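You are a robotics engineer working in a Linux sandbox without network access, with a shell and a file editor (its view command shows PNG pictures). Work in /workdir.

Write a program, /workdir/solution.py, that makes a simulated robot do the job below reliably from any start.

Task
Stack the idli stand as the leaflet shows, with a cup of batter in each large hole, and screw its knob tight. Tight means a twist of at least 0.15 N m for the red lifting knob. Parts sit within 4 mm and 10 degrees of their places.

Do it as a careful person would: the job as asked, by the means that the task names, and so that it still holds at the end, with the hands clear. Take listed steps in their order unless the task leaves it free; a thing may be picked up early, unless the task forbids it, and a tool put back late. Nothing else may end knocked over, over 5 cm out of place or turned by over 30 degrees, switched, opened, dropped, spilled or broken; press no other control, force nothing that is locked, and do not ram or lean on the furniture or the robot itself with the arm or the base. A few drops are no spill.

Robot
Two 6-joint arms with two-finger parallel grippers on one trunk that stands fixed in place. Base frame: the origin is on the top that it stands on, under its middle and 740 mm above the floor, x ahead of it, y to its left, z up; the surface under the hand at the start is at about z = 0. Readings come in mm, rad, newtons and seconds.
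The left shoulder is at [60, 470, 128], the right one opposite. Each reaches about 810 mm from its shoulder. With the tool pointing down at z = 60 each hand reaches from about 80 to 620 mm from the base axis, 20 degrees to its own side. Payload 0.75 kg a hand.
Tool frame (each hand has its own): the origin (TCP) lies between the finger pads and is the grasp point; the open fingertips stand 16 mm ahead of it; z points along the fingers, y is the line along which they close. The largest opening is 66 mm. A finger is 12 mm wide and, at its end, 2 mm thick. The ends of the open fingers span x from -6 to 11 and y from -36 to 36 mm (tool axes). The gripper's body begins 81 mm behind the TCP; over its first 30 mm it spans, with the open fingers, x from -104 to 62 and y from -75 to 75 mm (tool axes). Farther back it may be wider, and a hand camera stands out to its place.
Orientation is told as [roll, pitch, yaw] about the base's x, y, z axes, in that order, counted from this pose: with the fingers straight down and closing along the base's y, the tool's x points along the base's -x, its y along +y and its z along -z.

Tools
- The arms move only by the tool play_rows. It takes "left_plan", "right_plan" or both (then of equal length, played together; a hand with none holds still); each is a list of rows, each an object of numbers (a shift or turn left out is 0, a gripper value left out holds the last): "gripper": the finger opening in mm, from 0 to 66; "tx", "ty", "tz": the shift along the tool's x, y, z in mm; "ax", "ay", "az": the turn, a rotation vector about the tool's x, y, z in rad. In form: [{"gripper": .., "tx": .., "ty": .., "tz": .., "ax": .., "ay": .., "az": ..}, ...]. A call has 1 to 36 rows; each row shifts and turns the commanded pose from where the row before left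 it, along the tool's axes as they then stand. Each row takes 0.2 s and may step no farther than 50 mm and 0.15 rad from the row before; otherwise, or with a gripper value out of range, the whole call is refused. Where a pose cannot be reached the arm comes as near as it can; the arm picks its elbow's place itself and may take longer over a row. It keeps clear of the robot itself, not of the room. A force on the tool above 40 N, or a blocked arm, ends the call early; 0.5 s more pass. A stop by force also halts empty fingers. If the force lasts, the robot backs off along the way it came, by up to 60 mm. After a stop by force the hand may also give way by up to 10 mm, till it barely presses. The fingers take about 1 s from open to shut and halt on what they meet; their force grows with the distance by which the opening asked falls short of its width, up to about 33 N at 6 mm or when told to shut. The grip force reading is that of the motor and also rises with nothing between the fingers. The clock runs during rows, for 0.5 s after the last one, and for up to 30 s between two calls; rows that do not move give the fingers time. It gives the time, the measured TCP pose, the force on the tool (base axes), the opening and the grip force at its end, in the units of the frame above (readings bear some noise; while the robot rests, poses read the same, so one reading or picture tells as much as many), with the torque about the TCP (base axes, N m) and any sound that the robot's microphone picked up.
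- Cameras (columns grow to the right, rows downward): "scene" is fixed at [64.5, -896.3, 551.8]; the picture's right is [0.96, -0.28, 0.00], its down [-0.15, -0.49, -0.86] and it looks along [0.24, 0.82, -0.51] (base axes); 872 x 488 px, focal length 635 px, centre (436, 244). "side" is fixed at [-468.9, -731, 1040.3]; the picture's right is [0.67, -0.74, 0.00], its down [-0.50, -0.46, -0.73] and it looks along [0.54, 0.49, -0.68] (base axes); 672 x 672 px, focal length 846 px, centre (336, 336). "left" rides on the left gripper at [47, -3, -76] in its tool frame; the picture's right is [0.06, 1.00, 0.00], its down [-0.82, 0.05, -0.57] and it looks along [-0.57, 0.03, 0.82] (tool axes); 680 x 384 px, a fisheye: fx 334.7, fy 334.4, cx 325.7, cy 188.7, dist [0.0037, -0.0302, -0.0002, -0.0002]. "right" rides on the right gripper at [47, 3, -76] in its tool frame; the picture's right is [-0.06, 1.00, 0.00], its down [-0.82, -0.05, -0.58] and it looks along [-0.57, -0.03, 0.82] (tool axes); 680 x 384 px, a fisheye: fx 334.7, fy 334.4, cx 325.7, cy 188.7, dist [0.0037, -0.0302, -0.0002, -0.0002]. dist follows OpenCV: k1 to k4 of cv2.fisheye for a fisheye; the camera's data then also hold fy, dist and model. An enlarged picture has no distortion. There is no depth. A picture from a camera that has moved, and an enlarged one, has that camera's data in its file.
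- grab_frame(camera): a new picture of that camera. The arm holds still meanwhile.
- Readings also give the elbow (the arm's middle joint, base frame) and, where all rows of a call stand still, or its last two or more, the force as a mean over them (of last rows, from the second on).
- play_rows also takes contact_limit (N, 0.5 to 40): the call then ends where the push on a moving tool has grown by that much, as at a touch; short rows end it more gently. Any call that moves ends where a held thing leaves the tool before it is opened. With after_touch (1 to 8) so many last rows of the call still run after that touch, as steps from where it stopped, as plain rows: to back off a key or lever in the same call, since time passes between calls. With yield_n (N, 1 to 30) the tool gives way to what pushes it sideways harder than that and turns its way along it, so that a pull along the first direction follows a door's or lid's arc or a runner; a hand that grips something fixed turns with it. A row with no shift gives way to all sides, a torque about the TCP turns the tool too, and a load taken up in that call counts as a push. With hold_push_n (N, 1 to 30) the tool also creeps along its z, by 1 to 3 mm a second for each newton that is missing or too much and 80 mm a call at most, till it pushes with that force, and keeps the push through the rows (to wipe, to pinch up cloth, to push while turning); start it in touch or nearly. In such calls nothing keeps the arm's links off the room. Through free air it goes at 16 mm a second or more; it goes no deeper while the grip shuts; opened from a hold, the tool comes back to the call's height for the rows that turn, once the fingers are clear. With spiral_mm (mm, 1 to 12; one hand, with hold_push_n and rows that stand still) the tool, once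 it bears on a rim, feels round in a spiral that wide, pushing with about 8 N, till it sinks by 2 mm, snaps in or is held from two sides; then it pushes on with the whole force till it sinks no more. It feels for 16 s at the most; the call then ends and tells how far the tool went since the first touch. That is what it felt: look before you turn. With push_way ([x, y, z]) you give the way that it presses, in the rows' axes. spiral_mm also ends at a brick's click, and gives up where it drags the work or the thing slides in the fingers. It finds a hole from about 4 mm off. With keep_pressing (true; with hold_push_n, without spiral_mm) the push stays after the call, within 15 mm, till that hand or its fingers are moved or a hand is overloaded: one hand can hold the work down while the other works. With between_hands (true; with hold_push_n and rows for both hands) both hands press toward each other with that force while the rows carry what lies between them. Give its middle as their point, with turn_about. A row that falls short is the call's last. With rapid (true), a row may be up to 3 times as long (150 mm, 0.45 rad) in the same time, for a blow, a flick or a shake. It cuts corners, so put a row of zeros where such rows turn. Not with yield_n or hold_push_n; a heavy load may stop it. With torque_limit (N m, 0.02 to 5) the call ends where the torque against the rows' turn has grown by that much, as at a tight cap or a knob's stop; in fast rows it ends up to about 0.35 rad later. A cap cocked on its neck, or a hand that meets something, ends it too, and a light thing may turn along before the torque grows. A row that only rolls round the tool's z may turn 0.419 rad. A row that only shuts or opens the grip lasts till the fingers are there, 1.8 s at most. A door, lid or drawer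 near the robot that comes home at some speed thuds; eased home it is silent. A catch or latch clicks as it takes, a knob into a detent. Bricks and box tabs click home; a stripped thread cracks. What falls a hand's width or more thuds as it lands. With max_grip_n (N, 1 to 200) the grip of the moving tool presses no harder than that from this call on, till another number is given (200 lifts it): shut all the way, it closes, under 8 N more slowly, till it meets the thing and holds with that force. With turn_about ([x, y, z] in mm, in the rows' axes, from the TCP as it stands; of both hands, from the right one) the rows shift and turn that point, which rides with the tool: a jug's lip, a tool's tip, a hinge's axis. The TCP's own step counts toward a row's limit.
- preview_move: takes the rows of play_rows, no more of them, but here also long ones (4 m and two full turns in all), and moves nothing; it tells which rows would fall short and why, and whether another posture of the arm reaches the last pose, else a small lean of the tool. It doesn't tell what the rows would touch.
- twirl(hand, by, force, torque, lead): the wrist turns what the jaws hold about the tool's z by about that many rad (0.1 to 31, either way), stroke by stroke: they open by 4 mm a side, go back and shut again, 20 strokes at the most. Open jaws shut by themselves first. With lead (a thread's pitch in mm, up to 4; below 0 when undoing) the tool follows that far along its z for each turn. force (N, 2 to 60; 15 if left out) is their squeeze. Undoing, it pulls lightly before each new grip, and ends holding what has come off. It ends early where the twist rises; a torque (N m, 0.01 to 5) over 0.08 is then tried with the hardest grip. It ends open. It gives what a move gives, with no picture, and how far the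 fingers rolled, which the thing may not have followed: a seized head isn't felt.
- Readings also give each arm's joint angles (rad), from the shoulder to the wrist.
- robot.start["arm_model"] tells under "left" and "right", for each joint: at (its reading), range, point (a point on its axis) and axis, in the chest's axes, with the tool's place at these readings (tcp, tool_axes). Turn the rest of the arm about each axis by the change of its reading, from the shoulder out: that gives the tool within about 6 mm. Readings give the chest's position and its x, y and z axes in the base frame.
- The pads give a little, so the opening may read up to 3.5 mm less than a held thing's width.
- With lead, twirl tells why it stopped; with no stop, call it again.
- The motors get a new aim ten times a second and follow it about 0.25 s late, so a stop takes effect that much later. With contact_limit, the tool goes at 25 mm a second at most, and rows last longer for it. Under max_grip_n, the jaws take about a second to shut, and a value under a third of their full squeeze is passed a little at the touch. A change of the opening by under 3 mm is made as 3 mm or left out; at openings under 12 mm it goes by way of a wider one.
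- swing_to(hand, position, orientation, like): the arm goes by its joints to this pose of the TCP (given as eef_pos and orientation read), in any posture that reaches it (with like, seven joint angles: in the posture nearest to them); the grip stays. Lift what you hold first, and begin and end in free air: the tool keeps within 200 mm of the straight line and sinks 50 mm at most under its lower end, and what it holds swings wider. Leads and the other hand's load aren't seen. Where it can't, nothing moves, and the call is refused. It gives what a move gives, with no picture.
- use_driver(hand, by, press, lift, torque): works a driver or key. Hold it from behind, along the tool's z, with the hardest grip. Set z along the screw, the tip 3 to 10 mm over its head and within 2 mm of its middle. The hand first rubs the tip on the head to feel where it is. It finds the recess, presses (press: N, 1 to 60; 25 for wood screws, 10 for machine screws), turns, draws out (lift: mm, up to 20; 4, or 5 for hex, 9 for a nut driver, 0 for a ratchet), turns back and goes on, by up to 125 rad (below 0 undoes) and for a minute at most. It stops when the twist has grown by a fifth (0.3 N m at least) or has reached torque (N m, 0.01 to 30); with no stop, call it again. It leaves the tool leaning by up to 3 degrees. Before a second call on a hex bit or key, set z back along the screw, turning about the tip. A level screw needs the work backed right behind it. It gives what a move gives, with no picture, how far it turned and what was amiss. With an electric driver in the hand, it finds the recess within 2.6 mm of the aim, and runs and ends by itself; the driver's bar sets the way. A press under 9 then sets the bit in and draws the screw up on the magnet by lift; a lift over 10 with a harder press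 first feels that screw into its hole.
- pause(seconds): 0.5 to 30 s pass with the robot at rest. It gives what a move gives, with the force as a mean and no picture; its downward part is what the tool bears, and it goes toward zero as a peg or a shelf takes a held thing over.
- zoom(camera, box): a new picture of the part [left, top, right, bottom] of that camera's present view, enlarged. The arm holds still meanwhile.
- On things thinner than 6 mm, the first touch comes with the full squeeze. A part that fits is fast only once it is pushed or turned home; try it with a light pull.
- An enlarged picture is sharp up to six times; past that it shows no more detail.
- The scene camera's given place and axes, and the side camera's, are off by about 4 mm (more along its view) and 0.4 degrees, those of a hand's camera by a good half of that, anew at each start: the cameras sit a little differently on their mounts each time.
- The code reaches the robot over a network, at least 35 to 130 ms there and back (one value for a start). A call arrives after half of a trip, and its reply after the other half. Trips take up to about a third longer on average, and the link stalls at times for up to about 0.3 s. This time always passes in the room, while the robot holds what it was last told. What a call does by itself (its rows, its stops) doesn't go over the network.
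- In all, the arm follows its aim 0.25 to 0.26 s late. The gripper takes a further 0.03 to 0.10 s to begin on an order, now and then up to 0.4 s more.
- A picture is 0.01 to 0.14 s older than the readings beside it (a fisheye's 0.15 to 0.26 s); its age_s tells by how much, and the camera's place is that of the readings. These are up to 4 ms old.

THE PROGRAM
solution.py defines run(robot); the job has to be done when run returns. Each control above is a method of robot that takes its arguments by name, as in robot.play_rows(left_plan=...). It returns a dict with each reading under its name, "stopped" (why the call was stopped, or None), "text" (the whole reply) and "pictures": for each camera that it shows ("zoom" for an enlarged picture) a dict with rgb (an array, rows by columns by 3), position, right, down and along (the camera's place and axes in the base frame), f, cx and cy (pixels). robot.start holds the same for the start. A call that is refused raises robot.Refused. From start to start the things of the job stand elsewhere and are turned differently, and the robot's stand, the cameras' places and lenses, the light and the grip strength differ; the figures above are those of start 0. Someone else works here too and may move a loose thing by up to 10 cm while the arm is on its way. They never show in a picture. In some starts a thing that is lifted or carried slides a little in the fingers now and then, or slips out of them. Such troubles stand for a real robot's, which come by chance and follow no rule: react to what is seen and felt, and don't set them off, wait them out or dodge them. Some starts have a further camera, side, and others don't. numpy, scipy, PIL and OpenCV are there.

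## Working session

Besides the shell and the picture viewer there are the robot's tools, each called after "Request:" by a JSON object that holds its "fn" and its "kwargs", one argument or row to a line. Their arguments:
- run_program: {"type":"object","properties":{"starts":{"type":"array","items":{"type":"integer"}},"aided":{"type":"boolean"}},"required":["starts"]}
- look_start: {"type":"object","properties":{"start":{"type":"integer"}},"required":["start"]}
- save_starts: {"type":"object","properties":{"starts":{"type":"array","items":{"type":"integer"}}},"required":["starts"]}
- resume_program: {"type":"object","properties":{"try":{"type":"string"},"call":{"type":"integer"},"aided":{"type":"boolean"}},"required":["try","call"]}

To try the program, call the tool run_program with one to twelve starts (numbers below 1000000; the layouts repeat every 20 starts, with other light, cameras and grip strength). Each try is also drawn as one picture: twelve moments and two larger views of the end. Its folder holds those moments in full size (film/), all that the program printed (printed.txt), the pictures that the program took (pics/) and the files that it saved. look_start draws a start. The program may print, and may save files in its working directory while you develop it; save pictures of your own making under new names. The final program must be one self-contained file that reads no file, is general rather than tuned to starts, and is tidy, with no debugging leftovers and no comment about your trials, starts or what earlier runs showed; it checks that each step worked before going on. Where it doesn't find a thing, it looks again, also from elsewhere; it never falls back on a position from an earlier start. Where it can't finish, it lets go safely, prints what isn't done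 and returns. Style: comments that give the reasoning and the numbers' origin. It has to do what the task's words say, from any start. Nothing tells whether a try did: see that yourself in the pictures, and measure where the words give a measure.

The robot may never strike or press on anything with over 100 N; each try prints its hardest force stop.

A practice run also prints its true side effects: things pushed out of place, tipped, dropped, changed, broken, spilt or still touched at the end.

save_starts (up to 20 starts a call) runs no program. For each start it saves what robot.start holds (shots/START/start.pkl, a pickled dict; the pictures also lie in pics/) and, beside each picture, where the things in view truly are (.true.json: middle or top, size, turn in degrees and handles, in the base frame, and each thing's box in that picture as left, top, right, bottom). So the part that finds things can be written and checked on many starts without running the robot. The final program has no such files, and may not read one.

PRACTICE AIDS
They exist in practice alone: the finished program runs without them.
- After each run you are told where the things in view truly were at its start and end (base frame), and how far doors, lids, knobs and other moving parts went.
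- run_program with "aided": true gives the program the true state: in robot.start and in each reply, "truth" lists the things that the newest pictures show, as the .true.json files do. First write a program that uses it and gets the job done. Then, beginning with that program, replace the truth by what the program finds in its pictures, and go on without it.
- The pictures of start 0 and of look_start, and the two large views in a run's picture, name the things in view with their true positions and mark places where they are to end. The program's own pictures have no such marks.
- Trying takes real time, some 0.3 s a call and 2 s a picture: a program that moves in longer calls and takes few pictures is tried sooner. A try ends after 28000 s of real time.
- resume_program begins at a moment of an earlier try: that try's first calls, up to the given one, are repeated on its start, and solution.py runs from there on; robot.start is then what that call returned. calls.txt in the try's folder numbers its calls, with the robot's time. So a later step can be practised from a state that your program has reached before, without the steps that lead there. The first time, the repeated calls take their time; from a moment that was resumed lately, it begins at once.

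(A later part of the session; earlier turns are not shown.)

```bash
cd /workdir && cat dev/parts.py dev/scene.py
```

```text
# ---------------------------------------------------------------- the parts

# Sizes were measured in calibrated pictures. Each part's frame lies in the middle of its top face
# (a plate's in that of its sheet).
TRAY_FLOOR = 4.0
HOLES = 36.06 * np.array([(1, 1, 0), (-1, 1, 0), (-1, -1, 0), (1, -1, 0)], float)
SHEET, HUB_RADIUS, HUB_TOP = 3.0, 10.0, 14.0
TIER = 44.0                    # sheet, hub and spacer
SHOULDER, TIP = 128.0, 140.0   # over the base's sheet: where the square post ends, and the stud
STAND_SHEET = 24.0             # over the table
CUP_BAND = 12.3                # the straight part of a cup, which stays above its plate
BATTER = 6.0                   # under a cup's rim


def silhouette(skin, eye):
    """The edge of a convex body as seen from eye."""
    across = np.linalg.svd(eye[None])[2][1:].T

    def flat(points):
        return (points - eye) @ across / ((eye - points) @ unit(eye))[:, None]

    hull = skin[cv2.convexHull(100 * flat(skin).astype(np.float32), returnPoints=False)[:, 0]]
    hull = np.vstack([hull, hull[:1]])
    length = np.r_[0, np.cumsum(np.linalg.norm(np.diff(flat(hull), axis=0), axis=1))]
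    points = np.stack([np.interp(np.linspace(0, length[-1], 129), length, column) for column in hull.T], 1)
    return np.c_[points[1::2], unit(points[2::2] - points[:-1:2])]


class Kind:
    """A round part: its size, its outline as a camera sees it, and its colour."""

    spread = np.array([6, 6, 0.05, 0.001, 0.001, 0.001])  # too small to tell height and tilt from afar
    close_reach, close_turns = 1.2, (0.0,)                # what a close fit seeks: mm, and turns
    least_match = 0.6                                     # true parts match over 0.65, empty places under 0.45
    crown = 0.0                                           # how far it stands up over its frame
    fallen = None                                         # the same part on its side, if it can rest so
    own = np.eye(4)                                       # the upright kind's frame in this one's

    def __init__(self, name, height, profile, bore=0.0, tint=None, rest=None):
        """profile lists radius and depth of the walls from the top down, as far as they make sharp edges."""
        self.name, self.height, self.bore, self.tint, self.upright = name, height, bore, tint, self
        self.radius, self.walls = np.max(profile, 0)
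        # From close by, walls do tell them.
        self.close_spread = np.array([3, 3, 3, 0.03, 0.03, 0.001]) if self.walls else self.spread
        self.rest = TRAY_FLOOR + height if rest is None else rest  # the frame's height on a tray
        self.top = np.vstack([ring(profile[0][0], 0, 48)] + ([ring(bore, 0, 16)] if bore else []))
        self.skin = np.vstack([ring(radius, -depth, 48)[:, :3] for radius, depth in profile])
        self.tinted = np.vstack([ring((self.radius + bore) / 2, -share * self.walls, 8)[:, :3]
                                 for share in (0, 0.3, 0.6, 0.9)])
        self.solid = Solid.drum(self.radius, -height, 0)

    def outline(self, eye):
        """The edges seen from eye: the silhouette, the bore, and what shows of the bore's lower end."""
        if not self.walls:
            return self.top
        lower = ring(self.bore, -self.height, 32)
        on_top = eye[:2] + (lower[:, :2] - eye[:2]) * eye[2] / (eye[2] + self.height)
        return np.vstack([silhouette(self.skin, eye), self.top[48:], lower[np.linalg.norm(on_top, axis=1) < self.bore - 0.3]])

    def patches(self, picture, z, centre, half, radius):
        """The middles of patches of the part's colour and of about this radius, the strongest first."""
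        grain = max(0.7, radius / 10)
        image, valid, places = picture.from_above(z, centre, half + 2 * radius, grain)
        tint = self.tint(image ** 2 / 255).astype(np.float32)

        def mean(width):
            weight = cv2.GaussianBlur(valid.astype(np.float32), (0, 0), width / grain)
            return cv2.GaussianBlur(tint * valid, (0, 0), width / grain) / (weight + 1e-6)

        score = (mean(0.5 * radius) - mean(1.2 * radius)) * valid
        peaks = (score >= cv2.dilate(score, np.ones((int(2 * radius / grain) | 1,) * 2, np.uint8))) & (score > 0.1)
        return [places[cell] for cell in sorted(zip(*np.nonzero(peaks)), key=lambda cell: -score[cell])]

    def candidates(self, picture, z, centre, half):
        """Rough poses: patches of the part's colour and size, or edges like its top's."""
        if self.tint is None:
            return picture.matches(self.top, z, centre, half, self.radius / 10, least=0.2)[:30]
        # Seen at a slant, the strongest colour may lie anywhere from a wall's foot to its top.
        eye = picture.camera[:3, 3]
        return [level_pose(np.r_[(eye + (middle - eye) * (eye[2] - z + depth) / (eye[2] - middle[2]))[:2], z])
                for middle in self.patches(picture, z - self.walls / 2, centre, half, self.radius)
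                for depth in np.unique(self.walls * np.array([0.15, 0.5, 0.85]))][:30]

    def has_colour(self, picture, frame, solids=()):
        if self.tint is None:
            return True
        colours, shown = picture.colours(carry(frame, self.tinted), solids)
        return shown.sum() >= 8 and np.median(self.tint(colours[shown])) > 0.5

    def sight(self, picture, guess, solids=()):
        """The part as seen from close by, if it is within about 5 mm of the guessed pose."""
        guess = picture.seek(self.outline, guess, 5, self.close_turns, solids)
        seen = picture.fit(self.outline, guess, self.close_spread, self.close_reach, solids)
        dbg('  sight', self.name, seen and (round(seen.match, 2), round(seen.cover, 2), bool(self.has_colour(picture, seen.in_base, solids))))
        if seen is None or seen.match < self.least_match:
            return None
        # Gloss can take a part's colour away, so that is asked for only where the edges leave doubt.
        return seen if seen.match > 0.7 or self.has_colour(picture, seen.in_base, solids) else None

    @property
    def rests(self):
        """The heights that its frame can have: as it is laid out, on a tray, or on the bare table."""
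        return sorted({self.rest, TRAY_FLOOR + self.height, self.height})

    def sight_resting(self, picture, guess):
        """A loose part's pose from close by. Its apparent size and the colour round it tell what it rests on."""
        ground, shown = picture.colours(ring(self.radius + 9, 0, 24, guess[:2, 3])[:, :3])
        on_table = 2 * np.count_nonzero(is_green(ground) & shown) < np.count_nonzero(shown)
        eye, fits = picture.camera[:3, 3], []
        for z in self.rests:
            seen = self.sight(picture, shifted(guess, (guess[:3, 3] - eye) * (z - guess[2, 3]) / (guess[2, 3] - eye[2])))
            if seen:
                merit = seen.match - 0.1 * abs(seen.in_base[2, 3] - z) + 0.25 * ((z == self.height) == on_table)
                fits.append((merit, level_pose(seen.at_height(z), yaw_of(seen.in_base))))
        return max(fits, key=lambda fit: fit[0])[1] if fits else None

    def find(self, picture, z, centre, half):
        """Sightings of such parts standing at height z within half of centre, the best first."""
        eye, found = picture.camera[:3, 3], []
        for guess in self.candidates(picture, z, centre, half):
            # At more than 50 degrees from the vertical, parts hide each other and the trays glare.
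            if unit(eye - guess[:3, 3])[2] < 0.64 or not self.has_colour(picture, guess):
                continue
            seen = picture.fit(self.outline, guess, self.spread, self.radius ** 0.45)
            if seen and seen.match > 0.7 and seen.cover > 0.45 and self.has_colour(picture, seen.in_base):
                found.append(seen)
        found.sort(key=lambda seen: -seen.cover * seen.match)
        return [seen for index, seen in enumerate(found)
                if all(np.linalg.norm(seen.frame[:3, 3] - other.frame[:3, 3]) > self.radius for other in found[:index])]


class FallenKind(Kind):
    """A part that lies on its side. Its frame is level and lies on the part's axis, so deep under
    its top that the fingers hold it well there; x points to where the top has gone."""

    spread = close_spread = np.array([6, 6, 0.05, 0.001, 0.001, 0.3])
    close_turns, least_match = np.arange(0, 360, 10) * DEG, 0.5

    def __init__(self, upright, tilt, depth, profiles):
        """profiles lists the part's convex pieces; tilt is in degrees."""
        self.upright, self.tilt, upright.fallen = upright, tilt, self
        self.name, self.radius, self.tint = 'fallen ' + upright.name, upright.radius, upright.tint
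        self.own = pose(axes=rotation([0, tilt * DEG, 0])) @ pose(UP * depth)
        self.skins = [carry(self.own, np.vstack([ring(radius, -below, 48)[:, :3] for radius, below in profile]))
                      for profile in profiles]
        self.pieces, skin = [Solid(skin[::2]) for skin in self.skins], np.vstack(self.skins)
        self.height, self.crown, self.solid = -skin[:, 2].min(), skin[:, 2].max(), Solid(skin[::3])
        self.rest, self.tinted = TRAY_FLOOR + self.height, carry(self.own, upright.tinted)

    def outline(self, eye):
        edges = [silhouette(skin, eye) for skin in self.skins]
        for own, other in itertools.permutations(range(len(edges)), 2):
            behind = eye + 2 * (edges[own][:, :3] - eye)
            edges[own] = edges[own][~self.pieces[other].hides(eye, behind, 0)]
        return np.vstack(edges)

    def candidates(self, picture, z, centre, half):
        radius = min(self.radius, 16)  # less than all of a fallen cup's batter shows
        return [picture.seek(self.outline, level_pose(middle), 0.7 * radius, self.close_turns[::2])
                for middle in self.patches(picture, z, centre, half, radius)[:16]]


class FallenCupKind(FallenKind):
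    """It rests on its band and its foot, 63 degrees from upright; the batter stays in it."""

    def __init__(self):
        super().__init__(CUP, 63, BATTER, [[(28.5, 0), (28, CUP_BAND)], [(25.5, CUP_BAND), (18.6, CUP.height)]])
        self.tinted = carry(self.own, np.vstack([ring(radius, -BATTER, 8, (14, 0))[:, :3] for radius in (4, 8)]))

    def outline(self, eye):
        """The walls mirror the tray; the near side of the rim and the far side of the batter stand out best."""
        inside = carry(inverse(self.own), eye)
        edges = np.vstack([ring(28.3, 0, 64), ring(27.5, -BATTER, 64)])
        edges = edges[(edges[:, :2] @ inside[:2] > 0) == (edges[:, 2] == 0)][:64 * (inside[2] > 0)]
        return np.vstack([super().outline(eye), np.c_[carry(self.own, edges[:, :3]), edges[:, 3:] @ self.own[:3, :3].T]])


def is_green(rgb):
    """The trays are; the wood and the steel are not."""
    return rgb[..., 1] > rgb[..., 0] + 4


def paleness(rgb):
    """Batter is bright in all three colours; trays, wood and shaded steel are not."""
    return np.clip((rgb.min(-1) - 70) / 80, 0, 1)


def blackness(rgb):
    return np.clip((105 - rgb.max(-1)) / 60, 0, 1)


def redness(rgb):
    """The knob has over twice as much red as green; the wood has at most 1.6 times."""
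    return np.clip(rgb[..., 0] / (rgb[..., 1] + 10) - 1.3, 0, 1)


class PlateKind(Kind):
    spread = np.array([20, 20, 15, 0.08, 0.08, 0.1])  # its outline tells its whole pose
    close_reach, close_turns = 3.0, np.arange(-8, 9, 2) * DEG
    crown = HUB_TOP

    def __init__(self):
        super().__init__('plate', SHEET, [(88.0, 0)])
        self.close_spread = np.array([3, 3, 3, 0.06, 0.06, 0.06])
        small = [ring(2.8, 0, 10, np.array(way) * radius)
                 for way in ((1, 0), (0, 1), (-1, 0), (0, -1)) for radius in (56, 70)]
        self.top = np.vstack([ring(25.4, 0, 48, hole) for hole in HOLES] + small + [ring(self.radius, 2, 96)])

    def candidates(self, picture, z, centre, half):
        return picture.matches(self.top, z, centre, half, 2.0, np.arange(0, 90, 6) * DEG, 0.12)[:4]


class CupKind(Kind):
    close_reach, least_match = 0.8, 0.42  # often only one of the rim's two edges shows

    def __init__(self):
        super().__init__('cup', 30.0, [(28.8, 0)], tint=paleness)  # its walls mirror what is round them
        self.close_spread = np.array([3, 3, 3, 0.001, 0.001, 0.001])
        self.rim = np.vstack([ring(29.25, 0, 48), ring(27.8, 0, 48)])

    def outline(self, eye):
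        """From close by both edges of the rim show, now one more and now the other."""
        return self.rim if np.linalg.norm(eye) < 150 else self.top


def post_outline(eye):
    """The stud's chamfered tip, which is the frame's origin, and the top of the square below it."""
    corners = [(3.9 * x, 3.9 * y, SHOULDER - TIP - 0.3) for x, y in ((1, 1), (-1, 1), (-1, -1), (1, -1))]
    square = np.vstack([line(corners[index - 1], corners[index], 12) for index in range(4)])
    return np.vstack([ring(2.1, 0, 20), ring(3.0, -1.6, 24), square[~STUD.hides(eye, square[:, :3], 0.2)]])


STUD = Solid.drum(3.0, SHOULDER - TIP, -1.0)
PLATE, CUP = PlateKind(), CupKind()
SPACER = Kind('spacer', 27.0, [(9.8, 0), (9.8, 27)], 6.2, blackness)
WASHER = Kind('washer', 2.0, [(13.0, 0)], 3.6, rest=14.0)  # it lies on a pedestal
KNOB = Kind('knob', 21.0, [(14.2, 0), (15.0, 11), (13.7, 17.5)], tint=redness)
FALLEN_CUP = FallenCupKind()
FALLEN_SPACER = FallenKind(SPACER, 90, 13.5, [[(9.8, 0), (9.8, 27)]])
FALLEN_KNOB = FallenKind(KNOB, 90, 9, [[(14.2, 0), (15.0, 11), (13.7, 17.5)], [(8, 17.5), (8, 21)]])

# ---------------------------------------------------------------- what is where

HUB = Solid.drum(HUB_RADIUS, 0, HUB_TOP)
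POST = Solid.drum(5.7, -TIP, 0)  # from its tip down, as wide as the square's diagonal
TIERS = Solid.drum(PLATE.radius, -2 * TIER - STAND_SHEET, 0)  # from the uppermost sheet down
# Someone may move a loose part at any time, so the hands travel above the tallest everywhere.
CLUTTER_TOP = CUP.rest
CLUTTER = Solid.box((-500, 1200), (-1000, 1000), (-50, CLUTTER_TOP))
# The robot's own body: the trunk's foot, its pole that leans back by 19.5 degrees (with the 15 mm
# that the robot keeps from it), and the arms' feet under the shoulders.
ROBOT_BODY = [Solid.drum(55, 0, 60), Solid.drum(48, 0, 120),
              Solid.drum(34, 100, 600).at(pose([40, 0, 0], rotation([0, -19.5 * DEG, 0]))),
              *(Solid.drum(90, 0, 140).at(pose([60, y, 0])) for y in (470, -470))]


class Part:
    """A part and its pose: in the base frame, in its plate's when stacked, in the tool's when held."""

    def __init__(self, kind, frame):
        self.kind, self.frame = kind, frame

    @property
    def point(self):
        return self.frame[:3, 3].copy()

    def solids(self, parent=np.eye(4)):
        return [solid.at(parent @ self.frame) for solid in [self.kind.solid] + [HUB] * (self.kind is PLATE)]


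class Stand:
    """The stand as far as it is stacked."""

    def __init__(self, base):
        self.plate = base                   # the sheet of the uppermost plate
        self.tip = shifted(base, UP * TIP)  # the post's tip, turned as its square is
        self.parts = []                     # what sits on the uppermost plate

    def on_axis(self, z):
        return np.r_[self.tip[:2, 3], z]

    def turn_to_post(self, yaw):
        return wrap(yaw_of(self.tip) - yaw, np.pi / 2)

    @property
    def has_play(self):
        """The base is one with the post. A plate's 9 mm hole lets it turn by 8 degrees and tip by 3.2."""
        return self.plate[2, 3] > STAND_SHEET + 1

    def tipped(self, parts):
        """The uppermost plate's pose under these parts: it tips toward an uneven load."""
        load = sum((np.cross(UP, part.point) for part in parts), np.zeros(3))
        tip = 3.2 * DEG * unit(load) * (self.has_play and np.linalg.norm(load) > 1)
        return level_pose(self.plate[:3, 3], yaw_of(self.plate)) @ pose(axes=rotation(tip))

    def set_plate(self, frame):
        self.plate = frame
        play = 8 * DEG * self.has_play
        yaw = yaw_of(frame) + np.clip(self.turn_to_post(yaw_of(frame)), -play, play)
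        self.tip = level_pose([*frame[:2, 3], self.tip[2, 3]], yaw)

    def set_tip(self, frame):
        self.tip = frame
        self.plate = pose(self.on_axis(self.plate[2, 3]), self.plate[:3, :3])

    def outline(self, eye):
        """The uppermost plate's edges, and the rims of the cups that cover its holes."""
        return np.vstack([PLATE.top] + [CUP.outline(eye - part.point) + np.r_[part.point, 0, 0, 0]
                                        for part in self.parts if part.kind is CUP])

    def solids(self, without=()):
        """The parts are set a little low, so that none hides its own rim."""
        parts = [solid for part in self.parts for solid in part.solids(shifted(self.plate, -0.5 * UP))]
        return parts + [solid.at(frame) for solid, frame in ((HUB, self.plate), (TIERS, self.plate), (POST, self.tip))
                        if solid not in without]


def shortest_way(poses, is_open, verdicts):
    """Which poses lead best from the first to the second, if any do.

    A leg is checked only once it lies on the shortest way that is left; verdicts keeps the results.
    """
    places = np.array([[*tool[:2, 3], 1.5 * tool[2, 3], *(60 * tool[:2, 1])] for tool in poses])
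    lengths = 40 + np.linalg.norm(places[:, None] - places, axis=2)  # each stop costs as much as 40 mm
    for leg, verdict in verdicts.items():
        lengths[leg] *= verdict  # a length of 0 means no leg
    for _ in range(1500):
        total, previous = dijkstra(lengths, indices=0, return_predecessors=True)
        if np.isinf(total[1]):
            break
        order = [1]
        while order[0] != 0:
            order.insert(0, previous[order[0]])
        for leg in zip(order, order[1:]):
            if leg not in verdicts:
                verdicts[leg] = verdicts[leg[::-1]] = is_open(poses[leg[0]], poses[leg[1]])
            if not verdicts[leg]:
                lengths[leg] = lengths[leg[::-1]] = 0
                break
        else:
            return order[1:]
    return None


class Scene:
    """The things on the table as last seen, and how the hands get round them."""

    def __init__(self, arms):
        self.arms, self.loose, self.stand = arms, [], None
        self.held = dict.fromkeys(arms)
        self.chance = np.random.default_rng(0)
        # Until the parts are found: everything lower than the post, with 25 mm for the arms' errors.
        self.unknown = [Solid.box((120, 700), (-700, 700), (0, STAND_SHEET + TIP + 25))]
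        self.fence_off_leaflet(470, 0)

    def fence_off_leaflet(self, foot_x, middle_y):
        """The leaflet stands behind the parts; it is under 400 mm wide and leans back by over 15 degrees."""
        self.leaflet = Solid([(x + 0.27 * z, middle_y + y, z)
                              for x in (foot_x, foot_x + 200) for y in (-220, 220) for z in (0, 330)])

    def load(self, arm):
        """What the hand holds, as solids in the tool frame."""
        return self.held[arm].solids() if self.held[arm] else []

    def things(self, without=()):
        solids = [solid for part in self.loose if part not in without for solid in part.solids()]
        return solids + (self.stand.solids(without) if self.stand else [])

    def obstacles(self, arm, without=()):
        others = [solid.at(other.tool) for other in self.arms if other is not arm
                  for solid in HAND_BODY + fingers(other.gap) + self.load(other)]
        fixed = self.unknown + ROBOT_BODY + [self.leaflet] + [CLUTTER] * (CLUTTER not in without)
        return self.things(without) + others + fixed

    @staticmethod
    def clearance(tool, hand, obstacles):
        """The least distance between solids that ride on the tool and the obstacles."""
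        corners = carry(tool, np.vstack([solid.corners for solid in hand]))
        distances = [solid.distance(corners).min() for solid in obstacles]
        near = [solid.corners for solid, distance in zip(obstacles, distances) if distance < 110]
        if near:
            points = carry(inverse(tool), np.vstack(near))
            distances += [solid.distance(points).min() for solid in hand]
        return min(distances)

    def best_poses(self, arm, options, without=(), room=2.0):
        """Of (cost, poses) options, the poses that the arm reaches with the most room to spare."""
        hand, obstacles, rated = HAND_BODY + fingers(WIDE_OPEN), self.obstacles(arm, without), []
        for cost, poses in options:
            if all(arm.is_easy(tool) for tool in poses):
                stretch, twist = np.max([arm.strain(tool) for tool in poses], 0)
                free = min(self.clearance(tool, hand, obstacles) for tool in poses)
                # In mm of room: more than 15 gains nothing; the ends of the arm's ranges cost a little.
                strain = max(stretch - 560, 0) / 8 + max(twist / DEG - 140, 0) / 6
                rated.append((cost + strain - min(free, 15), free, poses))
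        for _, free, poses in sorted(rated, key=lambda option: option[0]):
            if free > room and all(arm.reach(tool) is not None for tool in poses):
                return poses
        raise Setback(f'the {arm.name} hand has no room or reach at {options[0][1][0][:3, 3].round()}')

    def route(self, arm, goal):
        """The shortest clear way to goal, by poses above and round its two ends."""
        hand, obstacles = HAND_BODY + fingers(arm.gap) + self.load(arm), self.obstacles(arm)
        ends = [arm.tool, goal]
        # The way keeps 12 mm from everything, except that it may narrow toward an end that is closer.
        margins = [min(self.clearance(tool, hand, obstacles) - 1.5, 12) for tool in ends]

        def is_clear(tool):
            aside = [np.linalg.norm(difference(end, tool) * [1, 1, 0, 100, 100, 100]) for end in ends]
            wanted = min(12, *(margin + 0.1 * distance for margin, distance in zip(margins, aside)))
            return arm.strain(tool)[0] < 599.5 and self.clearance(tool, hand, obstacles) >= wanted

        def is_open(first, second):
            at, span = arm.way(first, second), difference(second, first)
            shares = np.linspace(0, 1, 3 + int(np.linalg.norm(span[:3]) / 10 + np.linalg.norm(span[3:]) / 0.07))
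            return all(is_clear(at(share)) for offset in (2, 0, 3, 1) for share in shares[1:-1][offset::4])

        if is_open(*ends):
            return [goal]
        # Plain lifts, with or without a turn, mostly do; else ever more poses are drawn at random.
        steps = [np.r_[UP * z, UP * turn * DEG] for z in (15, 30, 50, 80, 120, 170) for turn in (0, 30, -30)]
        for radius, z in ((35, 0), (25, 30), (80, 0), (80, 40), (150, 0), (150, 90)):
            steps += [np.r_[shift, 0, 0, 0] for shift in ring(radius, z, 10)[:, :3]]
        nodes, verdicts = list(ends), {}
        for _ in range(3):
            nodes += [tool for tool in (nudged(end, step) for end in ends for step in steps)
                      if is_clear(tool) and arm.is_easy(tool)]
            order = shortest_way(nodes, is_open, verdicts)
            if order:
                return [nodes[index] for index in order]
            steps = self.chance.normal([0, 0, 70, 0, 0, 0], [45, 45, 45, 0, 0, 0.5], (100, 6))
        raise Setback(f'the {arm.name} hand finds no clear way to {goal[:3, 3].round()}')

    def lift(self, arm, z):
        """If the fingers or their load are lower than z: straight up, to 6 mm above it."""
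        lowest = min(carry(arm.tool, solid.corners)[:, 2].min() for solid in fingers(arm.gap) + self.load(arm))
        if lowest < z:
            arm.line_to(shifted(arm.tool, UP * (z + 6 - lowest)), 10)

    def travel(self, arm, goal):
        self.lift(arm, CLUTTER_TOP + 5)
        for tool in self.route(arm, goal):
            arm.line_to(tool, 20 if self.held[arm] else 35)

    def park(self, arm):
        """Out of the other hand's way, high over the arm's own tray; what it holds stays level."""
        point = np.array([arm.shoulder[0] + 190, 0.9 * arm.shoulder[1], 240])
        axes = rotation(-UP * heading(arm.tool)) @ arm.tool[:3, :3] if self.held[arm] else FINGERS_DOWN
        if np.linalg.norm(arm.tool[:3, 3] - point) > 60:
            self.travel(arm, pose(point, axes))

    def viewpoint(self, arm, point, distance, turns, leans):
        """A pose from which the camera sees point in the band of its picture that the fingers leave free."""
        sight = np.array([-np.sin(18 * DEG), 0, np.cos(18 * DEG)])
        bearing = np.arctan2(*(point - arm.shoulder)[1::-1])
        options = []
        for rank, (lean, turn) in enumerate(itertools.product(leans, turns)):
            axes = tool_axes(bearing + turn * DEG, lean * DEG)
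            options.append((20 * rank, [pose(point - axes @ (distance * sight + arm.mount[:3, 3]), axes)]))
        try:
            return self.best_poses(arm, options, room=12)[0]
        except Setback:
            return None
```

```bash
cd /workdir && cat dev/survey.py
```

```text
# ---------------------------------------------------------------- finding the parts

def level_distance(first, second):
    return np.hypot(*(first[:2] - second[:2]))


def doubt(group):
    """Orders groups of sightings: many close matches come first."""
    return -sum(seen.match ** 4 for seen in group)


class Survey:
    """Looks over the table with the hand cameras, calibrates the arms and lists the parts."""

    def __init__(self, scene):
        self.scene, self.arms = scene, scene.arms
        self.calibration = Calibration(self.arms)
        self.plate_marks, self.pictures = [], []
        self.misses = []  # parts that were not there at a close look, or that the hand could not get at

    def look_at(self, arm, point, distance, turns=(0, 40, -40), leans=(-18, 0, 15, 30)):
        tool = self.scene.viewpoint(arm, np.asarray(point, float), distance, turns, leans)
        if tool is None:
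            return None
        self.scene.travel(arm, tool)
        return arm.look()

    def look_round(self, arm, point, distance):
        """Pictures of one place from up to three sides."""
        for turn in (0, 70, -70):
            picture = self.look_at(arm, point, distance, (turn, turn + 20, turn - 20), (-10, 5, -25, 20))
            if picture:
                yield picture

    def scan(self, arm, turn=0):
        """Pictures of all that the arm reaches on the table, each place in at least two."""
        inward = -np.sign(arm.shoulder[1])
        for column, bearing in enumerate((0, 27, 54)):
            for radius in (190, 300, 410, 520)[::(-1) ** column]:
                point = arm.shoulder * [1, 1, 0] + rotation(UP * inward * bearing * DEG) @ [radius, 0, 0]
                picture = self.look_at(arm, point, 310, (turn, 0))
                if picture:
                    yield picture

    def calibrate_on_plates(self, picture):
        camera = picture.camera
        for seen in PLATE.find(picture, 14, camera[:3, 3] + 120 * camera[:3, 2], 260):
            if seen.match < 0.8:  # true plates match better; the leaflet's drawings reach 0.73
                continue
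            frame = seen.in_base
            # Two plates are never within 90 mm of each other.
            mark = next((mark for mark in self.plate_marks if level_distance(mark.point, frame[:3, 3]) < 90), None)
            if mark is None or self.calibration.surprise(seen, mark) > 5:  # new, or it was moved
                self.plate_marks = [other for other in self.plate_marks if other is not mark]
                mark = Mark([*frame[:2, 3], 14], yaw_of(frame), 10)
                self.plate_marks.append(mark)
            self.calibration.add(seen, mark)
            self.calibration.solve(3)

    def sightings(self, kind, picture):
        """The parts of this kind in a picture, except what belongs to the leaflet, the robot or the stand."""
        scene = self.scene
        return [seen for seen in kind.find(picture, kind.rest, picture.camera[:3, 3], 260)
                if all(solid.distance(seen.at_height(kind.rest)[None])[0] > 0 for solid in [scene.leaflet, *ROBOT_BODY])
                and level_distance(seen.at_height(kind.rest), scene.stand.tip[:3, 3]) > PLATE.radius]

    @staticmethod
    def agreed(kind, sightings):
        """Groups of sightings that put a part on the same spot, the surest first."""
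        groups = []
        for seen in sorted(sightings, key=lambda seen: -seen.match):
            point = seen.at_height(kind.rest)
            group = next((group for group in groups if level_distance(group[0].at_height(kind.rest), point) < 9), None)
            groups.append([seen]) if group is None else group.append(seen)
        return sorted((group for group in groups if len(group) > 1), key=doubt)

    def first(self):
        scene, calibration = self.scene, self.calibration
        for arm in self.arms:
            self.calibrate_on_plates(arm.whole_picture)
        for arm in self.arms:
            scene.park(arm)
        for turn in (0, 50, -50):
            for arm in self.arms:
                for picture in self.scan(arm, turn):
                    self.calibrate_on_plates(picture)
                    self.pictures.append(picture)
                scene.park(arm)
            if len(self.plate_marks) >= 3:
                break
        else:
            raise Stuck('the base and its two plates were not all found')
        # The base's sheet stands on feet, 17 mm higher than the plates lie.
        self.plate_marks.sort(key=lambda mark: -mark.point[2])
        for mark, height in zip(self.plate_marks, (STAND_SHEET, PLATE.rest, PLATE.rest)):
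            mark.height, mark.height_spread = height, 0.2
        calibration.solve(4)
        base = self.plate_marks[0]
        scene.stand = Stand(base.frame)
        scene.fence_off_leaflet(max(mark.point[0] for mark in self.plate_marks) + PLATE.radius, base.point[1])
        marks = [(PLATE, mark) for mark in self.plate_marks[1:3]]
        for kind, count in ((CUP, 12), (SPACER, 3), (WASHER, 1), (KNOB, 1)):
            groups = self.agreed(kind, [seen for picture in self.pictures for seen in self.sightings(kind, picture)])
            dbg('groups', kind.name, [(len(g), *g[0].at_height(kind.rest)[:2].round().astype(int).tolist()) for g in groups])
            for group in groups[:count]:
                marks.append((kind, Mark(group[0].at_height(kind.rest), height_spread=0.3)))
                for seen in group:
                    calibration.add(seen, marks[-1][1], whole=False)
        calibration.solve(4)
        scene.stand = Stand(base.frame)
        scene.loose = [Part(kind, mark.frame) for kind, mark in marks]
        scene.unknown = []

    def is_doubtful(self, part):
        return sum(miss.kind is part.kind and level_distance(part.point, miss.point) < 5 for miss in self.misses) > 1

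    def search(self, arm, kind, near=None):
        """Look for a part that is not on the list, upright or fallen: round a place, then all over the table.

        Tells whether one was found. A doubtful find counts only if there is no other.
        """
        scene, unlisted = self.scene, []
        sightings = {shape: [] for shape in (kind, kind.fallen) if shape}
        nearby = [] if near is None else self.look_round(arm, [*near[:2], kind.rest], 290)
        for picture in itertools.chain(nearby, self.scan(arm, 0), self.scan(arm, 50)):
            for shape in sightings:
                sightings[shape] += self.sightings(shape, picture)
            groups = [(shape, group) for shape in sightings for group in self.agreed(shape, sightings[shape])]
            found = [Part(shape, self.resting_pose(shape, group))
                     for shape, group in sorted(groups, key=lambda entry: doubt(entry[1]))]
            unlisted = [part for part in found if all(level_distance(part.point, other.point) > kind.radius
                                                      for other in scene.loose if other.kind in sightings)]
            fresh = [part for part in unlisted if not self.is_doubtful(part)]
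            if fresh:
                unlisted = fresh
                break
        dbg('search', kind.name, near, [(part.kind.name, part.point.round(1).tolist(), round(yaw_of(part.frame) / DEG)) for part in unlisted])
        scene.loose += unlisted[:1]
        return bool(unlisted)

    @staticmethod
    def resting_pose(kind, group):
        """Where a group's lines of sight meet best."""
        def scatter(z):
            return np.std([seen.at_height(z) for seen in group], axis=0).sum()

        z = min(kind.rests, key=lambda z: scatter(z) + 0.5 * (z != kind.rest))
        return level_pose(np.mean([seen.at_height(z) for seen in group], axis=0), yaw_of(group[0].in_base))

    def sight_stand(self, picture, newcomers=()):
        """Correct the stand's place by a picture from close by; tells whether it shows the stand there.

        A part in hand hides too much to tell a turn or a tilt from a shift; then only the shift is
        sought. newcomers are parts that were just put on.
        """
        stand = self.scene.stand
        load = [solid.at(picture.tool) for solid in self.scene.load(picture.arm)]
        guess, turns, turn, tilt = stand.plate, [0], 0.0005, 0.0005
        if not load:
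            guess, turns, turn = stand.tipped([*stand.parts, *newcomers]), np.arange(-7, 8) * DEG, 0.03
            tilt = 0.015 if stand.has_play else 0.002
        solids = load + stand.solids([TIERS]) + [solid for part in newcomers for solid in part.solids(guess)]
        guess = picture.seek(stand.outline, guess, 4, turns, solids)
        seen = picture.fit(stand.outline, guess, [2, 2, 0.3, tilt, tilt, turn], 2, solids)
        dbg('stand', seen and (round(seen.match, 2), round(seen.cover, 2), (difference(seen.in_base, stand.plate) * [1, 1, 1, 57, 57, 57])[[0, 1, 3, 4, 5]].round(1)), round(stand.turn_to_post(yaw_of(stand.plate)) / DEG, 1))
        if seen is None or seen.match < 0.5:
            return False
        stand.set_plate(pose(seen.at_height(stand.plate[2, 3]), seen.in_base[:3, :3]))
        return True

    def sight_post(self, picture):
        """The same by the post's top, enlarged from that picture; plates have play, so this is surer."""
        stand = self.scene.stand
        picture = picture.arm.look_closely(stand.tip[:3, 3], 30)
        solids = [solid for part in stand.parts if part.kind is WASHER for solid in part.solids(stand.plate)]
        guess = picture.seek(post_outline, stand.tip, 4, np.arange(-8, 9, 2) * DEG, solids)
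        seen = picture.fit(post_outline, guess, [2, 2, 0.05, 0.001, 0.001, 0.05], 0.4, solids)
        dbg('post', seen and (round(seen.match, 2), round(seen.cover, 2), difference(seen.in_base, stand.tip)[[0, 1, 5]].round(3)))
        if seen is None or seen.match < 0.55:
            return False
        stand.set_tip(level_pose(seen.at_height(stand.tip[2, 3]), yaw_of(seen.in_base)))
        return True

    def find_stand(self, arm):
        """Find the stand from above, even if it was moved by 10 cm."""
        stand = self.scene.stand
        for picture in self.look_round(arm, stand.plate[:3, 3], 260):
            if self.sight_stand(picture):
                return
            known = stand.plate
            yaws = yaw_of(known) + np.arange(-42, 43, 6) * DEG  # the holes repeat every 90 degrees
            for guess in picture.matches(stand.outline(UP * 260), known[2, 3], known[:3, 3], 130, 2.0, yaws, 0.1)[:3]:
                stand.set_plate(guess)
                if self.sight_stand(picture):
                    return
            stand.set_plate(known)
        raise Setback('the stand is not to be seen')

    def circle_stand(self, arm, mark):
        """Calibrate on the stand from close by, in postures like those of the work."""
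        for turn, lean, distance in ((0, 15, 210), (60, -10, 200), (100, -29, 190), (145, -25, 230),
                                     (30, 0, 250), (-50, -10, 200), (-100, -29, 190), (-145, -25, 230)):
            picture = self.look_at(arm, mark.point, distance, (turn, turn + 15, turn - 15), (lean, lean + 12))
            seen = picture and picture.fit(PLATE.outline, mark.frame, PLATE.spread, 5, self.scene.stand.solids([TIERS]))
            dbg('circle', seen and (round(seen.match, 2), round(seen.cover, 2), round(self.calibration.surprise(seen, mark), 1)))
            if seen and seen.match > 0.8 and seen.cover > 0.35 and self.calibration.surprise(seen, mark) < 8:
                self.calibration.add(seen, mark)
                self.calibration.solve()
                self.scene.stand = Stand(level_pose([*mark.point[:2], STAND_SHEET], mark.state[3]))

    def free_spot(self):
        """Where both arms can work on the stand, and its feet stay off the green trays and the parts."""
        scene = self.scene
        points = np.array([(x, y, 5.0) for x in range(90, 340, 6) for y in range(-200, 201, 3)])
        votes = np.zeros(len(points))
        for picture in self.pictures:
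            colours, shown = picture.colours(points, scene.things())
            votes += shown * np.where(is_green(colours), 1, -1)
        trays = points[votes > 0]

        def merit(spot):
            room = min(np.linalg.norm(trays[:, :2] - spot[:2], axis=1).min(initial=999),
                       *(level_distance(part.point, spot) - part.kind.radius for part in scene.loose))
            # The feet stand out to 84 mm. A vertical hand reaches 532 mm from its shoulder at the knob's
            # height. Nearer than x = 220 the trunk begins to crowd the hands.
            beyond = max(max(level_distance(arm.shoulder, spot) for arm in self.arms) - 518, 0)
            return min(room, 91) - beyond - 0.05 * level_distance(spot, np.array([220, 5]))

        spot = max((np.array([x, y, STAND_SHEET]) for x in range(180, 241, 5) for y in range(-60, 61, 2)), key=merit)
        dbg('spot', spot, merit(spot), np.linalg.norm(trays[:, :2] - spot[:2], axis=1).min(initial=999))
        return spot
```

```bash
cd /workdir && sed -n 1,300p dev/job.py
```

```text
# ---------------------------------------------------------------- the job

LOOKING_DOWN = -29  # degrees of lean at which the camera stands right above the fingertips
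# How a part is held: how far under its frame the fingertips go, its width there, and the force in N.
Grip = collections.namedtuple('Grip', 'depth width force')
GRIPS = {CUP: Grip(9, 58, 18), SPACER: Grip(10, 20, 20), PLATE: Grip(-3, 20, 30), WASHER: Grip(5.5, 26, 28),
         KNOB: Grip(15, 30, 25),
         FALLEN_CUP: Grip(6, 57, 18), FALLEN_SPACER: Grip(4, 20, 20), FALLEN_KNOB: Grip(5, 30, 25)}
HEADINGS = np.arange(0, 360, 6) * DEG
STROKE = 4.75  # of the hand's 6.1 rad of roll; the rest is for its zero's error and for tightening
KNOB_SET_ON = TIP - 2 * TIER + KNOB.height - 5  # over the top plate, after a first turn on the stud
TRIES = 12


def grip_pose(point, yaw, lean):
    """The tool pose (lean in degrees) that puts the fingers' lowest corner at point; upright, the tool's axis."""
    axes = tool_axes(yaw, lean * DEG)
    return pose(point - axes @ [np.interp(lean, (-29, 0, 29), (-3, 0, 8)), 0, 16], axes)


def lean_of(tool):
    return np.degrees(np.arcsin(-tool[2, 0]))


def backed_off(tool, distance):
    """The tool shifted level, so that its camera sees past the held part what was under it."""
    return shifted(tool, -distance * unit(tool[:3, 0] * [1, 1, 0]))


class Job:
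    """The left hand does the cups, the right one all that goes on the post."""

    def __init__(self, robot):
        self.left, self.right = self.arms = [Arm(robot, name) for name in ('left', 'right')]
        self.scene = Scene(self.arms)
        self.survey = Survey(self.scene)
        self.taken_from = {}    # for each kind, the pose at which one last stood when a hand went for it
        self.let_go_at = None   # where a part left the fingers, as long as it is not known where it went
        self.idle_twists = []   # the torque readings while the knob ran free

    def other(self, arm):
        return self.right if arm is self.left else self.left

    # ------------------------------------------------------------ holding things

    @staticmethod
    def has_width(arm, width):
        """The pads give, so the opening reads up to 3.5 mm less than what they hold."""
        return -4.5 < arm.gap - width < 2.5

    def fetch(self, arm, kind, lean, plate_heading=None):
        """Pick up the loose part of this kind that is nearest to the stand, unless one is in hand."""
        scene, survey = self.scene, self.survey
        while scene.held[arm] is None:
            if all(survey.is_doubtful(part) for part in scene.loose if part.kind.upright is kind):
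                survey.search(arm, kind)
            part = min((part for part in scene.loose if part.kind.upright is kind), default=None,
                       key=lambda part: (survey.is_doubtful(part), level_distance(part.point, scene.stand.tip[:3, 3])))
            if part is None:
                raise Stuck(f'no {kind.name} is left to be found')
            try:
                if part.kind is kind:
                    self.pick(arm, part, lean, plate_heading)
                else:
                    self.stand_up(arm, part)
            except Setback:
                survey.misses.append(Part(part.kind, part.frame))
                raise
        return scene.held[arm]

    def pick(self, arm, part, lean, plate_heading):
        """Take an upright part. It may be moved until the last moment, so it gets a second look."""
        kind, depth = part.kind, GRIPS[part.kind].depth

        def amiss(yaw):
            """A plate should come to the post with the hand turned as planned."""
            return 0 if plate_heading is None else wrap(yaw - yaw_of(part.frame) - plate_heading, np.pi / 2)

        def at(z):
            return grip_pose(part.point + UP * z, yaw, lean)

        yaw, _ = self.hover(arm, part, depth, [(20 * abs(amiss(yaw)), yaw, lean) for yaw in HEADINGS])
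        self.sight_part(arm, part)
        lies_flat = kind is WASHER and part.point[2] < WASHER.rest - 5
        if lies_flat:  # off its pedestal, only upright fingers that touch the ground get at it
            lean, depth = 0, WASHER.height + 0.5
            self.scene.travel(arm, at(CLUTTER_TOP + 10))
        arm.land(at(kind.crown + 4))
        self.sight_part(arm, part)
        if lies_flat:  # as they shut they drag the tray, so their way is kept short
            arm.grip(GRIPS[kind].width + 9)
        if np.hypot(*arm.miss(at(0))[:2]) > 2.5:
            arm.line_to(at(kind.crown + 11), 8)
            arm.land(at(kind.crown + 4))
        self.taken_from[kind] = part.frame
        self.take(arm, part, at(-depth))

    def stand_up(self, arm, part):
        """Take a fallen part across its axis, and put it back upright by leaning the hand over."""
        kind, depth = part.kind, GRIPS[part.kind].depth
        self.hover(arm, part, 0, [(0, yaw, LOOKING_DOWN) for yaw in HEADINGS])
        self.sight_part(arm, part)
        # Past leans of -40 and 50 degrees the hand's body would come down to the trays.
        leans = [lean for lean in (-15, LOOKING_DOWN, -40) if lean + kind.tilt <= 50]
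        stances = [(0, yaw_of(part.frame), lean) for lean in leans]
        stances += [(0, yaw_of(part.frame) + np.pi, lean + kind.tilt) for lean in leans]
        yaw, lean = self.hover(arm, part, depth, stances)
        dbg('stand up', np.degrees(yaw), lean)
        arm.land(grip_pose(part.point + UP * (kind.crown + 4), yaw, lean))
        self.taken_from.setdefault(kind.upright, level_pose([*part.point[:2], kind.upright.rest]))
        self.take(arm, part, grip_pose(part.point - UP * depth, yaw, lean))
        self.put_back(arm)

    def hover(self, arm, part, depth, stances):
        """Go above a part, in that of the stances (cost, yaw, lean) which has most room for the grip."""
        kind = part.kind
        heights = (max(CLUTTER_TOP - part.point[2], kind.crown) + 14, -depth,
                   CLUTTER_TOP + 14 - part.point[2] + kind.height - depth)  # before, during and after it
        options = [(cost + abs(wrap(yaw - heading(arm.tool))), [grip_pose(part.point + UP * z, yaw, lean) for z in heights])
                   for cost, yaw, lean in stances]
        tool = self.scene.best_poses(arm, options, [part, CLUTTER])[0]
        self.scene.travel(arm, tool)
        return heading(tool), lean_of(tool)

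    def sight_part(self, arm, part):
        """Correct a loose part's place from right above it. If it has gone, look for it."""
        frame = part.kind.sight_resting(arm.look(), part.frame)
        dbg(part.kind.name, 'seen', frame is not None and (difference(frame, part.frame) * [1, 1, 1, 57, 57, 57])[[0, 1, 2, 5]].round(1))
        if frame is None:
            self.scene.loose.remove(part)
            self.survey.search(arm, part.kind.upright, part.point)
            raise Setback(f'the {part.kind.name} was no longer where it had been seen')
        part.frame = frame

    def take(self, arm, part, goal):
        """From right above goal: go down to it, grip the part and lift it."""
        scene, kind, grip = self.scene, part.kind, GRIPS[part.kind]
        arm.line_to(shifted(arm.tool, -UP * arm.miss(goal)[2]), 6, touching=True)
        dbg('reached', arm.miss(goal))
        if arm.miss(goal)[2] > 4:
            raise Setback(f'the fingers do not get down to the {kind.name}')
        arm.grip(0, grip.force)
        dbg('gap', arm.gap, arm.reply[arm.name + '_grasp_force'], arm.miss(goal))
        if not self.has_width(arm, grip.width):
            raise Setback(f'the fingers shut to {arm.gap:.0f} mm instead of on the {kind.name}')
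        scene.loose.remove(part)
        self.survey.misses += [part] * (2 if kind is WASHER else 0)  # its bare pedestal looks like it
        scene.held[arm] = Part(kind, inverse(arm.tool) @ part.frame)
        scene.lift(arm, CLUTTER_TOP + 8)
        self.check_grip(arm)

    def check_grip(self, arm):
        kind = self.scene.held[arm].kind
        if arm.gap < GRIPS[kind].width - 8:
            raise Setback(f'the {kind.name} slipped out of the fingers')

    def measure_held(self, picture):
        """The fingers shift a part as they shut, and it may slide on the way."""
        held = self.scene.held[picture.arm]
        for slide in (0, 6):
            seen = held.kind.sight(picture, shifted(picture.tool @ held.frame, -UP * slide))
            dbg('held', slide, picture.arm.gap, seen and (difference(seen.in_base, picture.tool @ held.frame) * [1, 1, 1, 57, 57, 57]).round(1))
            if seen:
                held.frame = seen.in_tool
                return

    def release(self, arm):
        self.let_go_at = carry(arm.tool, self.scene.held[arm].point)
        self.scene.held[arm] = None
        arm.grip(WIDE_OPEN)

    def put_back(self, arm):
        """Set the part in hand down, upright, where the last of its kind stood."""
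        scene, held = self.scene, self.scene.held[arm]
        kind, place = held.kind.upright, self.taken_from[held.kind.upright]
        goals = [place @ level_pose((0, 0, 0), yaw) @ inverse(held.frame @ held.kind.own) for yaw in HEADINGS]
        above, goal = scene.best_poses(arm, [(abs(wrap(heading(goal) - heading(arm.tool))),
                                              [shifted(goal, UP * (CLUTTER_TOP + 12)), goal]) for goal in goals], [CLUTTER])
        scene.travel(arm, above)
        self.check_grip(arm)
        arm.line_to(goal, 6, touching=True)
        dbg('put back', arm.miss(goal), np.degrees(heading(goal)), lean_of(goal))
        scene.loose.append(Part(kind, level_pose(place[:3, 3], yaw_of(arm.tool @ held.frame @ held.kind.own))))
        scene.held[arm] = None
        arm.grip(WIDE_OPEN)
        arm.line_to(shifted(arm.tool, UP * 30), 10)

    def recover(self, arm):
        """After a setback: keep a part that is still held, lifting it off the stand; else open the fingers."""
        scene, held = self.scene, self.scene.held[arm]
        if held is None:
            arm.grip(WIDE_OPEN)
            return
        arm.grip(0, GRIPS[held.kind].force)
        point = carry(arm.tool, held.point)
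        off_post = level_distance(point, scene.stand.tip[:3, 3])
        if arm.gap < GRIPS[held.kind].width - 8:
            self.release(arm)
        elif held.kind is not held.kind.upright:
            self.put_back(arm)
        elif off_post < 12:
            scene.lift(arm, scene.stand.tip[2, 3] + 4)
        elif held.kind is CUP and off_post < PLATE.radius and point[2] < scene.stand.plate[2, 3] + CUP.height + 2:
            # A cup that has met the plate may be cocked in the fingers; the tray sets it upright.
            scene.lift(arm, scene.stand.plate[2, 3] + CUP_BAND + 2)
            self.put_back(arm)

    # ------------------------------------------------------------ the stand

    def bring_stand_near(self):
        """Where the stand is laid out, no hand reaches over its post with the fingers down."""
        scene, arm = self.scene, self.right
        scene.park(self.left)
        self.survey.find_stand(arm)
        spot, base = self.survey.free_spot(), scene.stand.plate
        if level_distance(spot, base[:3, 3]) < 10:
            return
        # With its axes toward the left shoulder, no hole lies right behind the post.
        toward = np.arctan2(*(spot - self.left.shoulder)[1::-1])
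        target = level_pose(spot, yaw_of(base) + np.clip(wrap(toward - yaw_of(base), np.pi / 2), -20 * DEG, 20 * DEG))
        options = []
        for quarter, lean in itertools.product(range(4), (-29, 20, 30, 40, 50, 60)):
            grip = pose(UP * 95, tool_axes(quarter * np.pi / 2, lean * DEG)) @ pose([-2, 0, -6])
            before = grip @ pose([0, 0, -45])
            options.append((abs(lean) / 10, [base @ before, base @ grip, shifted(base @ grip, UP * 20),
                                             shifted(target @ grip, UP * 20), target @ before]))
        before, grip = scene.best_poses(arm, options)[:2]
        dbg('stand grip', np.degrees(heading(grip)), lean_of(grip))
        scene.travel(arm, before)
        if not self.survey.sight_stand(arm.look()):
            raise Setback('the stand was no longer where it had been seen')
        arm.line_to(scene.stand.plate @ inverse(base) @ grip, 12)
        arm.grip(0, 30)
        if not self.has_width(arm, 8):
            raise Setback(f'the fingers shut to {arm.gap:.0f} mm instead of on the post')
        held = inverse(arm.tool) @ scene.stand.plate
        try:
            arm.line_to(shifted(arm.tool, UP * 20), 8)
            arm.line_to(shifted(target, UP * 20) @ inverse(held), 15)
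            guess = arm.tool @ held
            seen = arm.look().fit(PLATE.outline, guess, PLATE.spread, 6, Stand(guess).solids([TIERS]))
            dbg('stand in hand', seen and (round(seen.match, 2), round(seen.cover, 2), difference(seen.in_base, guess).round(2)))
            if seen and seen.match > 0.6:
                held = seen.in_tool
            arm.land(shifted(target, UP * 8) @ inverse(held), held[:3, 3], within=2.5)
        finally:  # wherever it has got to, it is set down
            here = arm.tool @ held
            scene.stand = Stand(level_pose([*here[:2, 3], STAND_SHEET], yaw_of(here)))
            arm.line_to(shifted(scene.stand.plate, -UP) @ inverse(held), 4, touching=True)
        arm.grip(WIDE_OPEN)
        arm.line_to(arm.tool @ pose([0, 0, -45]), 15)
        self.survey.find_stand(arm)
        dbg('stand set', difference(scene.stand.plate, target))
        if level_distance(spot, scene.stand.plate[:3, 3]) > 10:
            raise Setback('the stand did not get to its place')

    def calibrate_at_stand(self):
        mark = Mark(self.scene.stand.plate[:3, 3], yaw_of(self.scene.stand.plate))
        for arm in (self.right, self.left):
            self.scene.park(self.other(arm))
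            self.survey.circle_stand(arm, mark)

    def approach(self, arm, hover, sight):
        """Carry the held part to hover(), and look at it and, by sight(picture), at the stand."""
        for second_time in (False, True):
            self.scene.travel(arm, hover())
            self.check_grip(arm)
            picture = arm.look()
            self.measure_held(picture)
            if sight(picture) or second_time:
                return
            self.scene.park(arm)  # the empty hand has the freer view
            self.survey.find_stand(self.other(arm))
            self.scene.park(self.other(arm))

    def place(self, arm, kind, seat, put):
        """Bring a part to its seat (in the uppermost plate's frame) by put(seat), and see that it is there."""
        self.scene.park(self.other(arm))
        if self.let_go_at is None:
            put(seat)
        at_stand = level_distance(self.let_go_at, self.scene.stand.tip[:3, 3]) < PLATE.radius
        seated, astray = self.inspect(arm, kind, seat) if at_stand else (False, None)
        if seated:
            self.let_go_at = None
            return
        # No part is spare: until this one turns up, the next try only looks again.
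        if astray and kind is CUP:
            self.scene.loose.append(astray)
            self.let_go_at = None
        elif self.survey.search(arm, kind, self.let_go_at):
            self.let_go_at = None
        raise Setback(f'the {kind.name} is not in its place')

    def inspect(self, arm, kind, seat):
        """Look from where the hand is, and if that does not show the part in its seat, from other sides.

        Tells whether it is seated and, if it was only seen a little beside or above its seat, where.
        """
        stand, part, astray = self.scene.stand, Part(kind, level_pose(seat)), None
```

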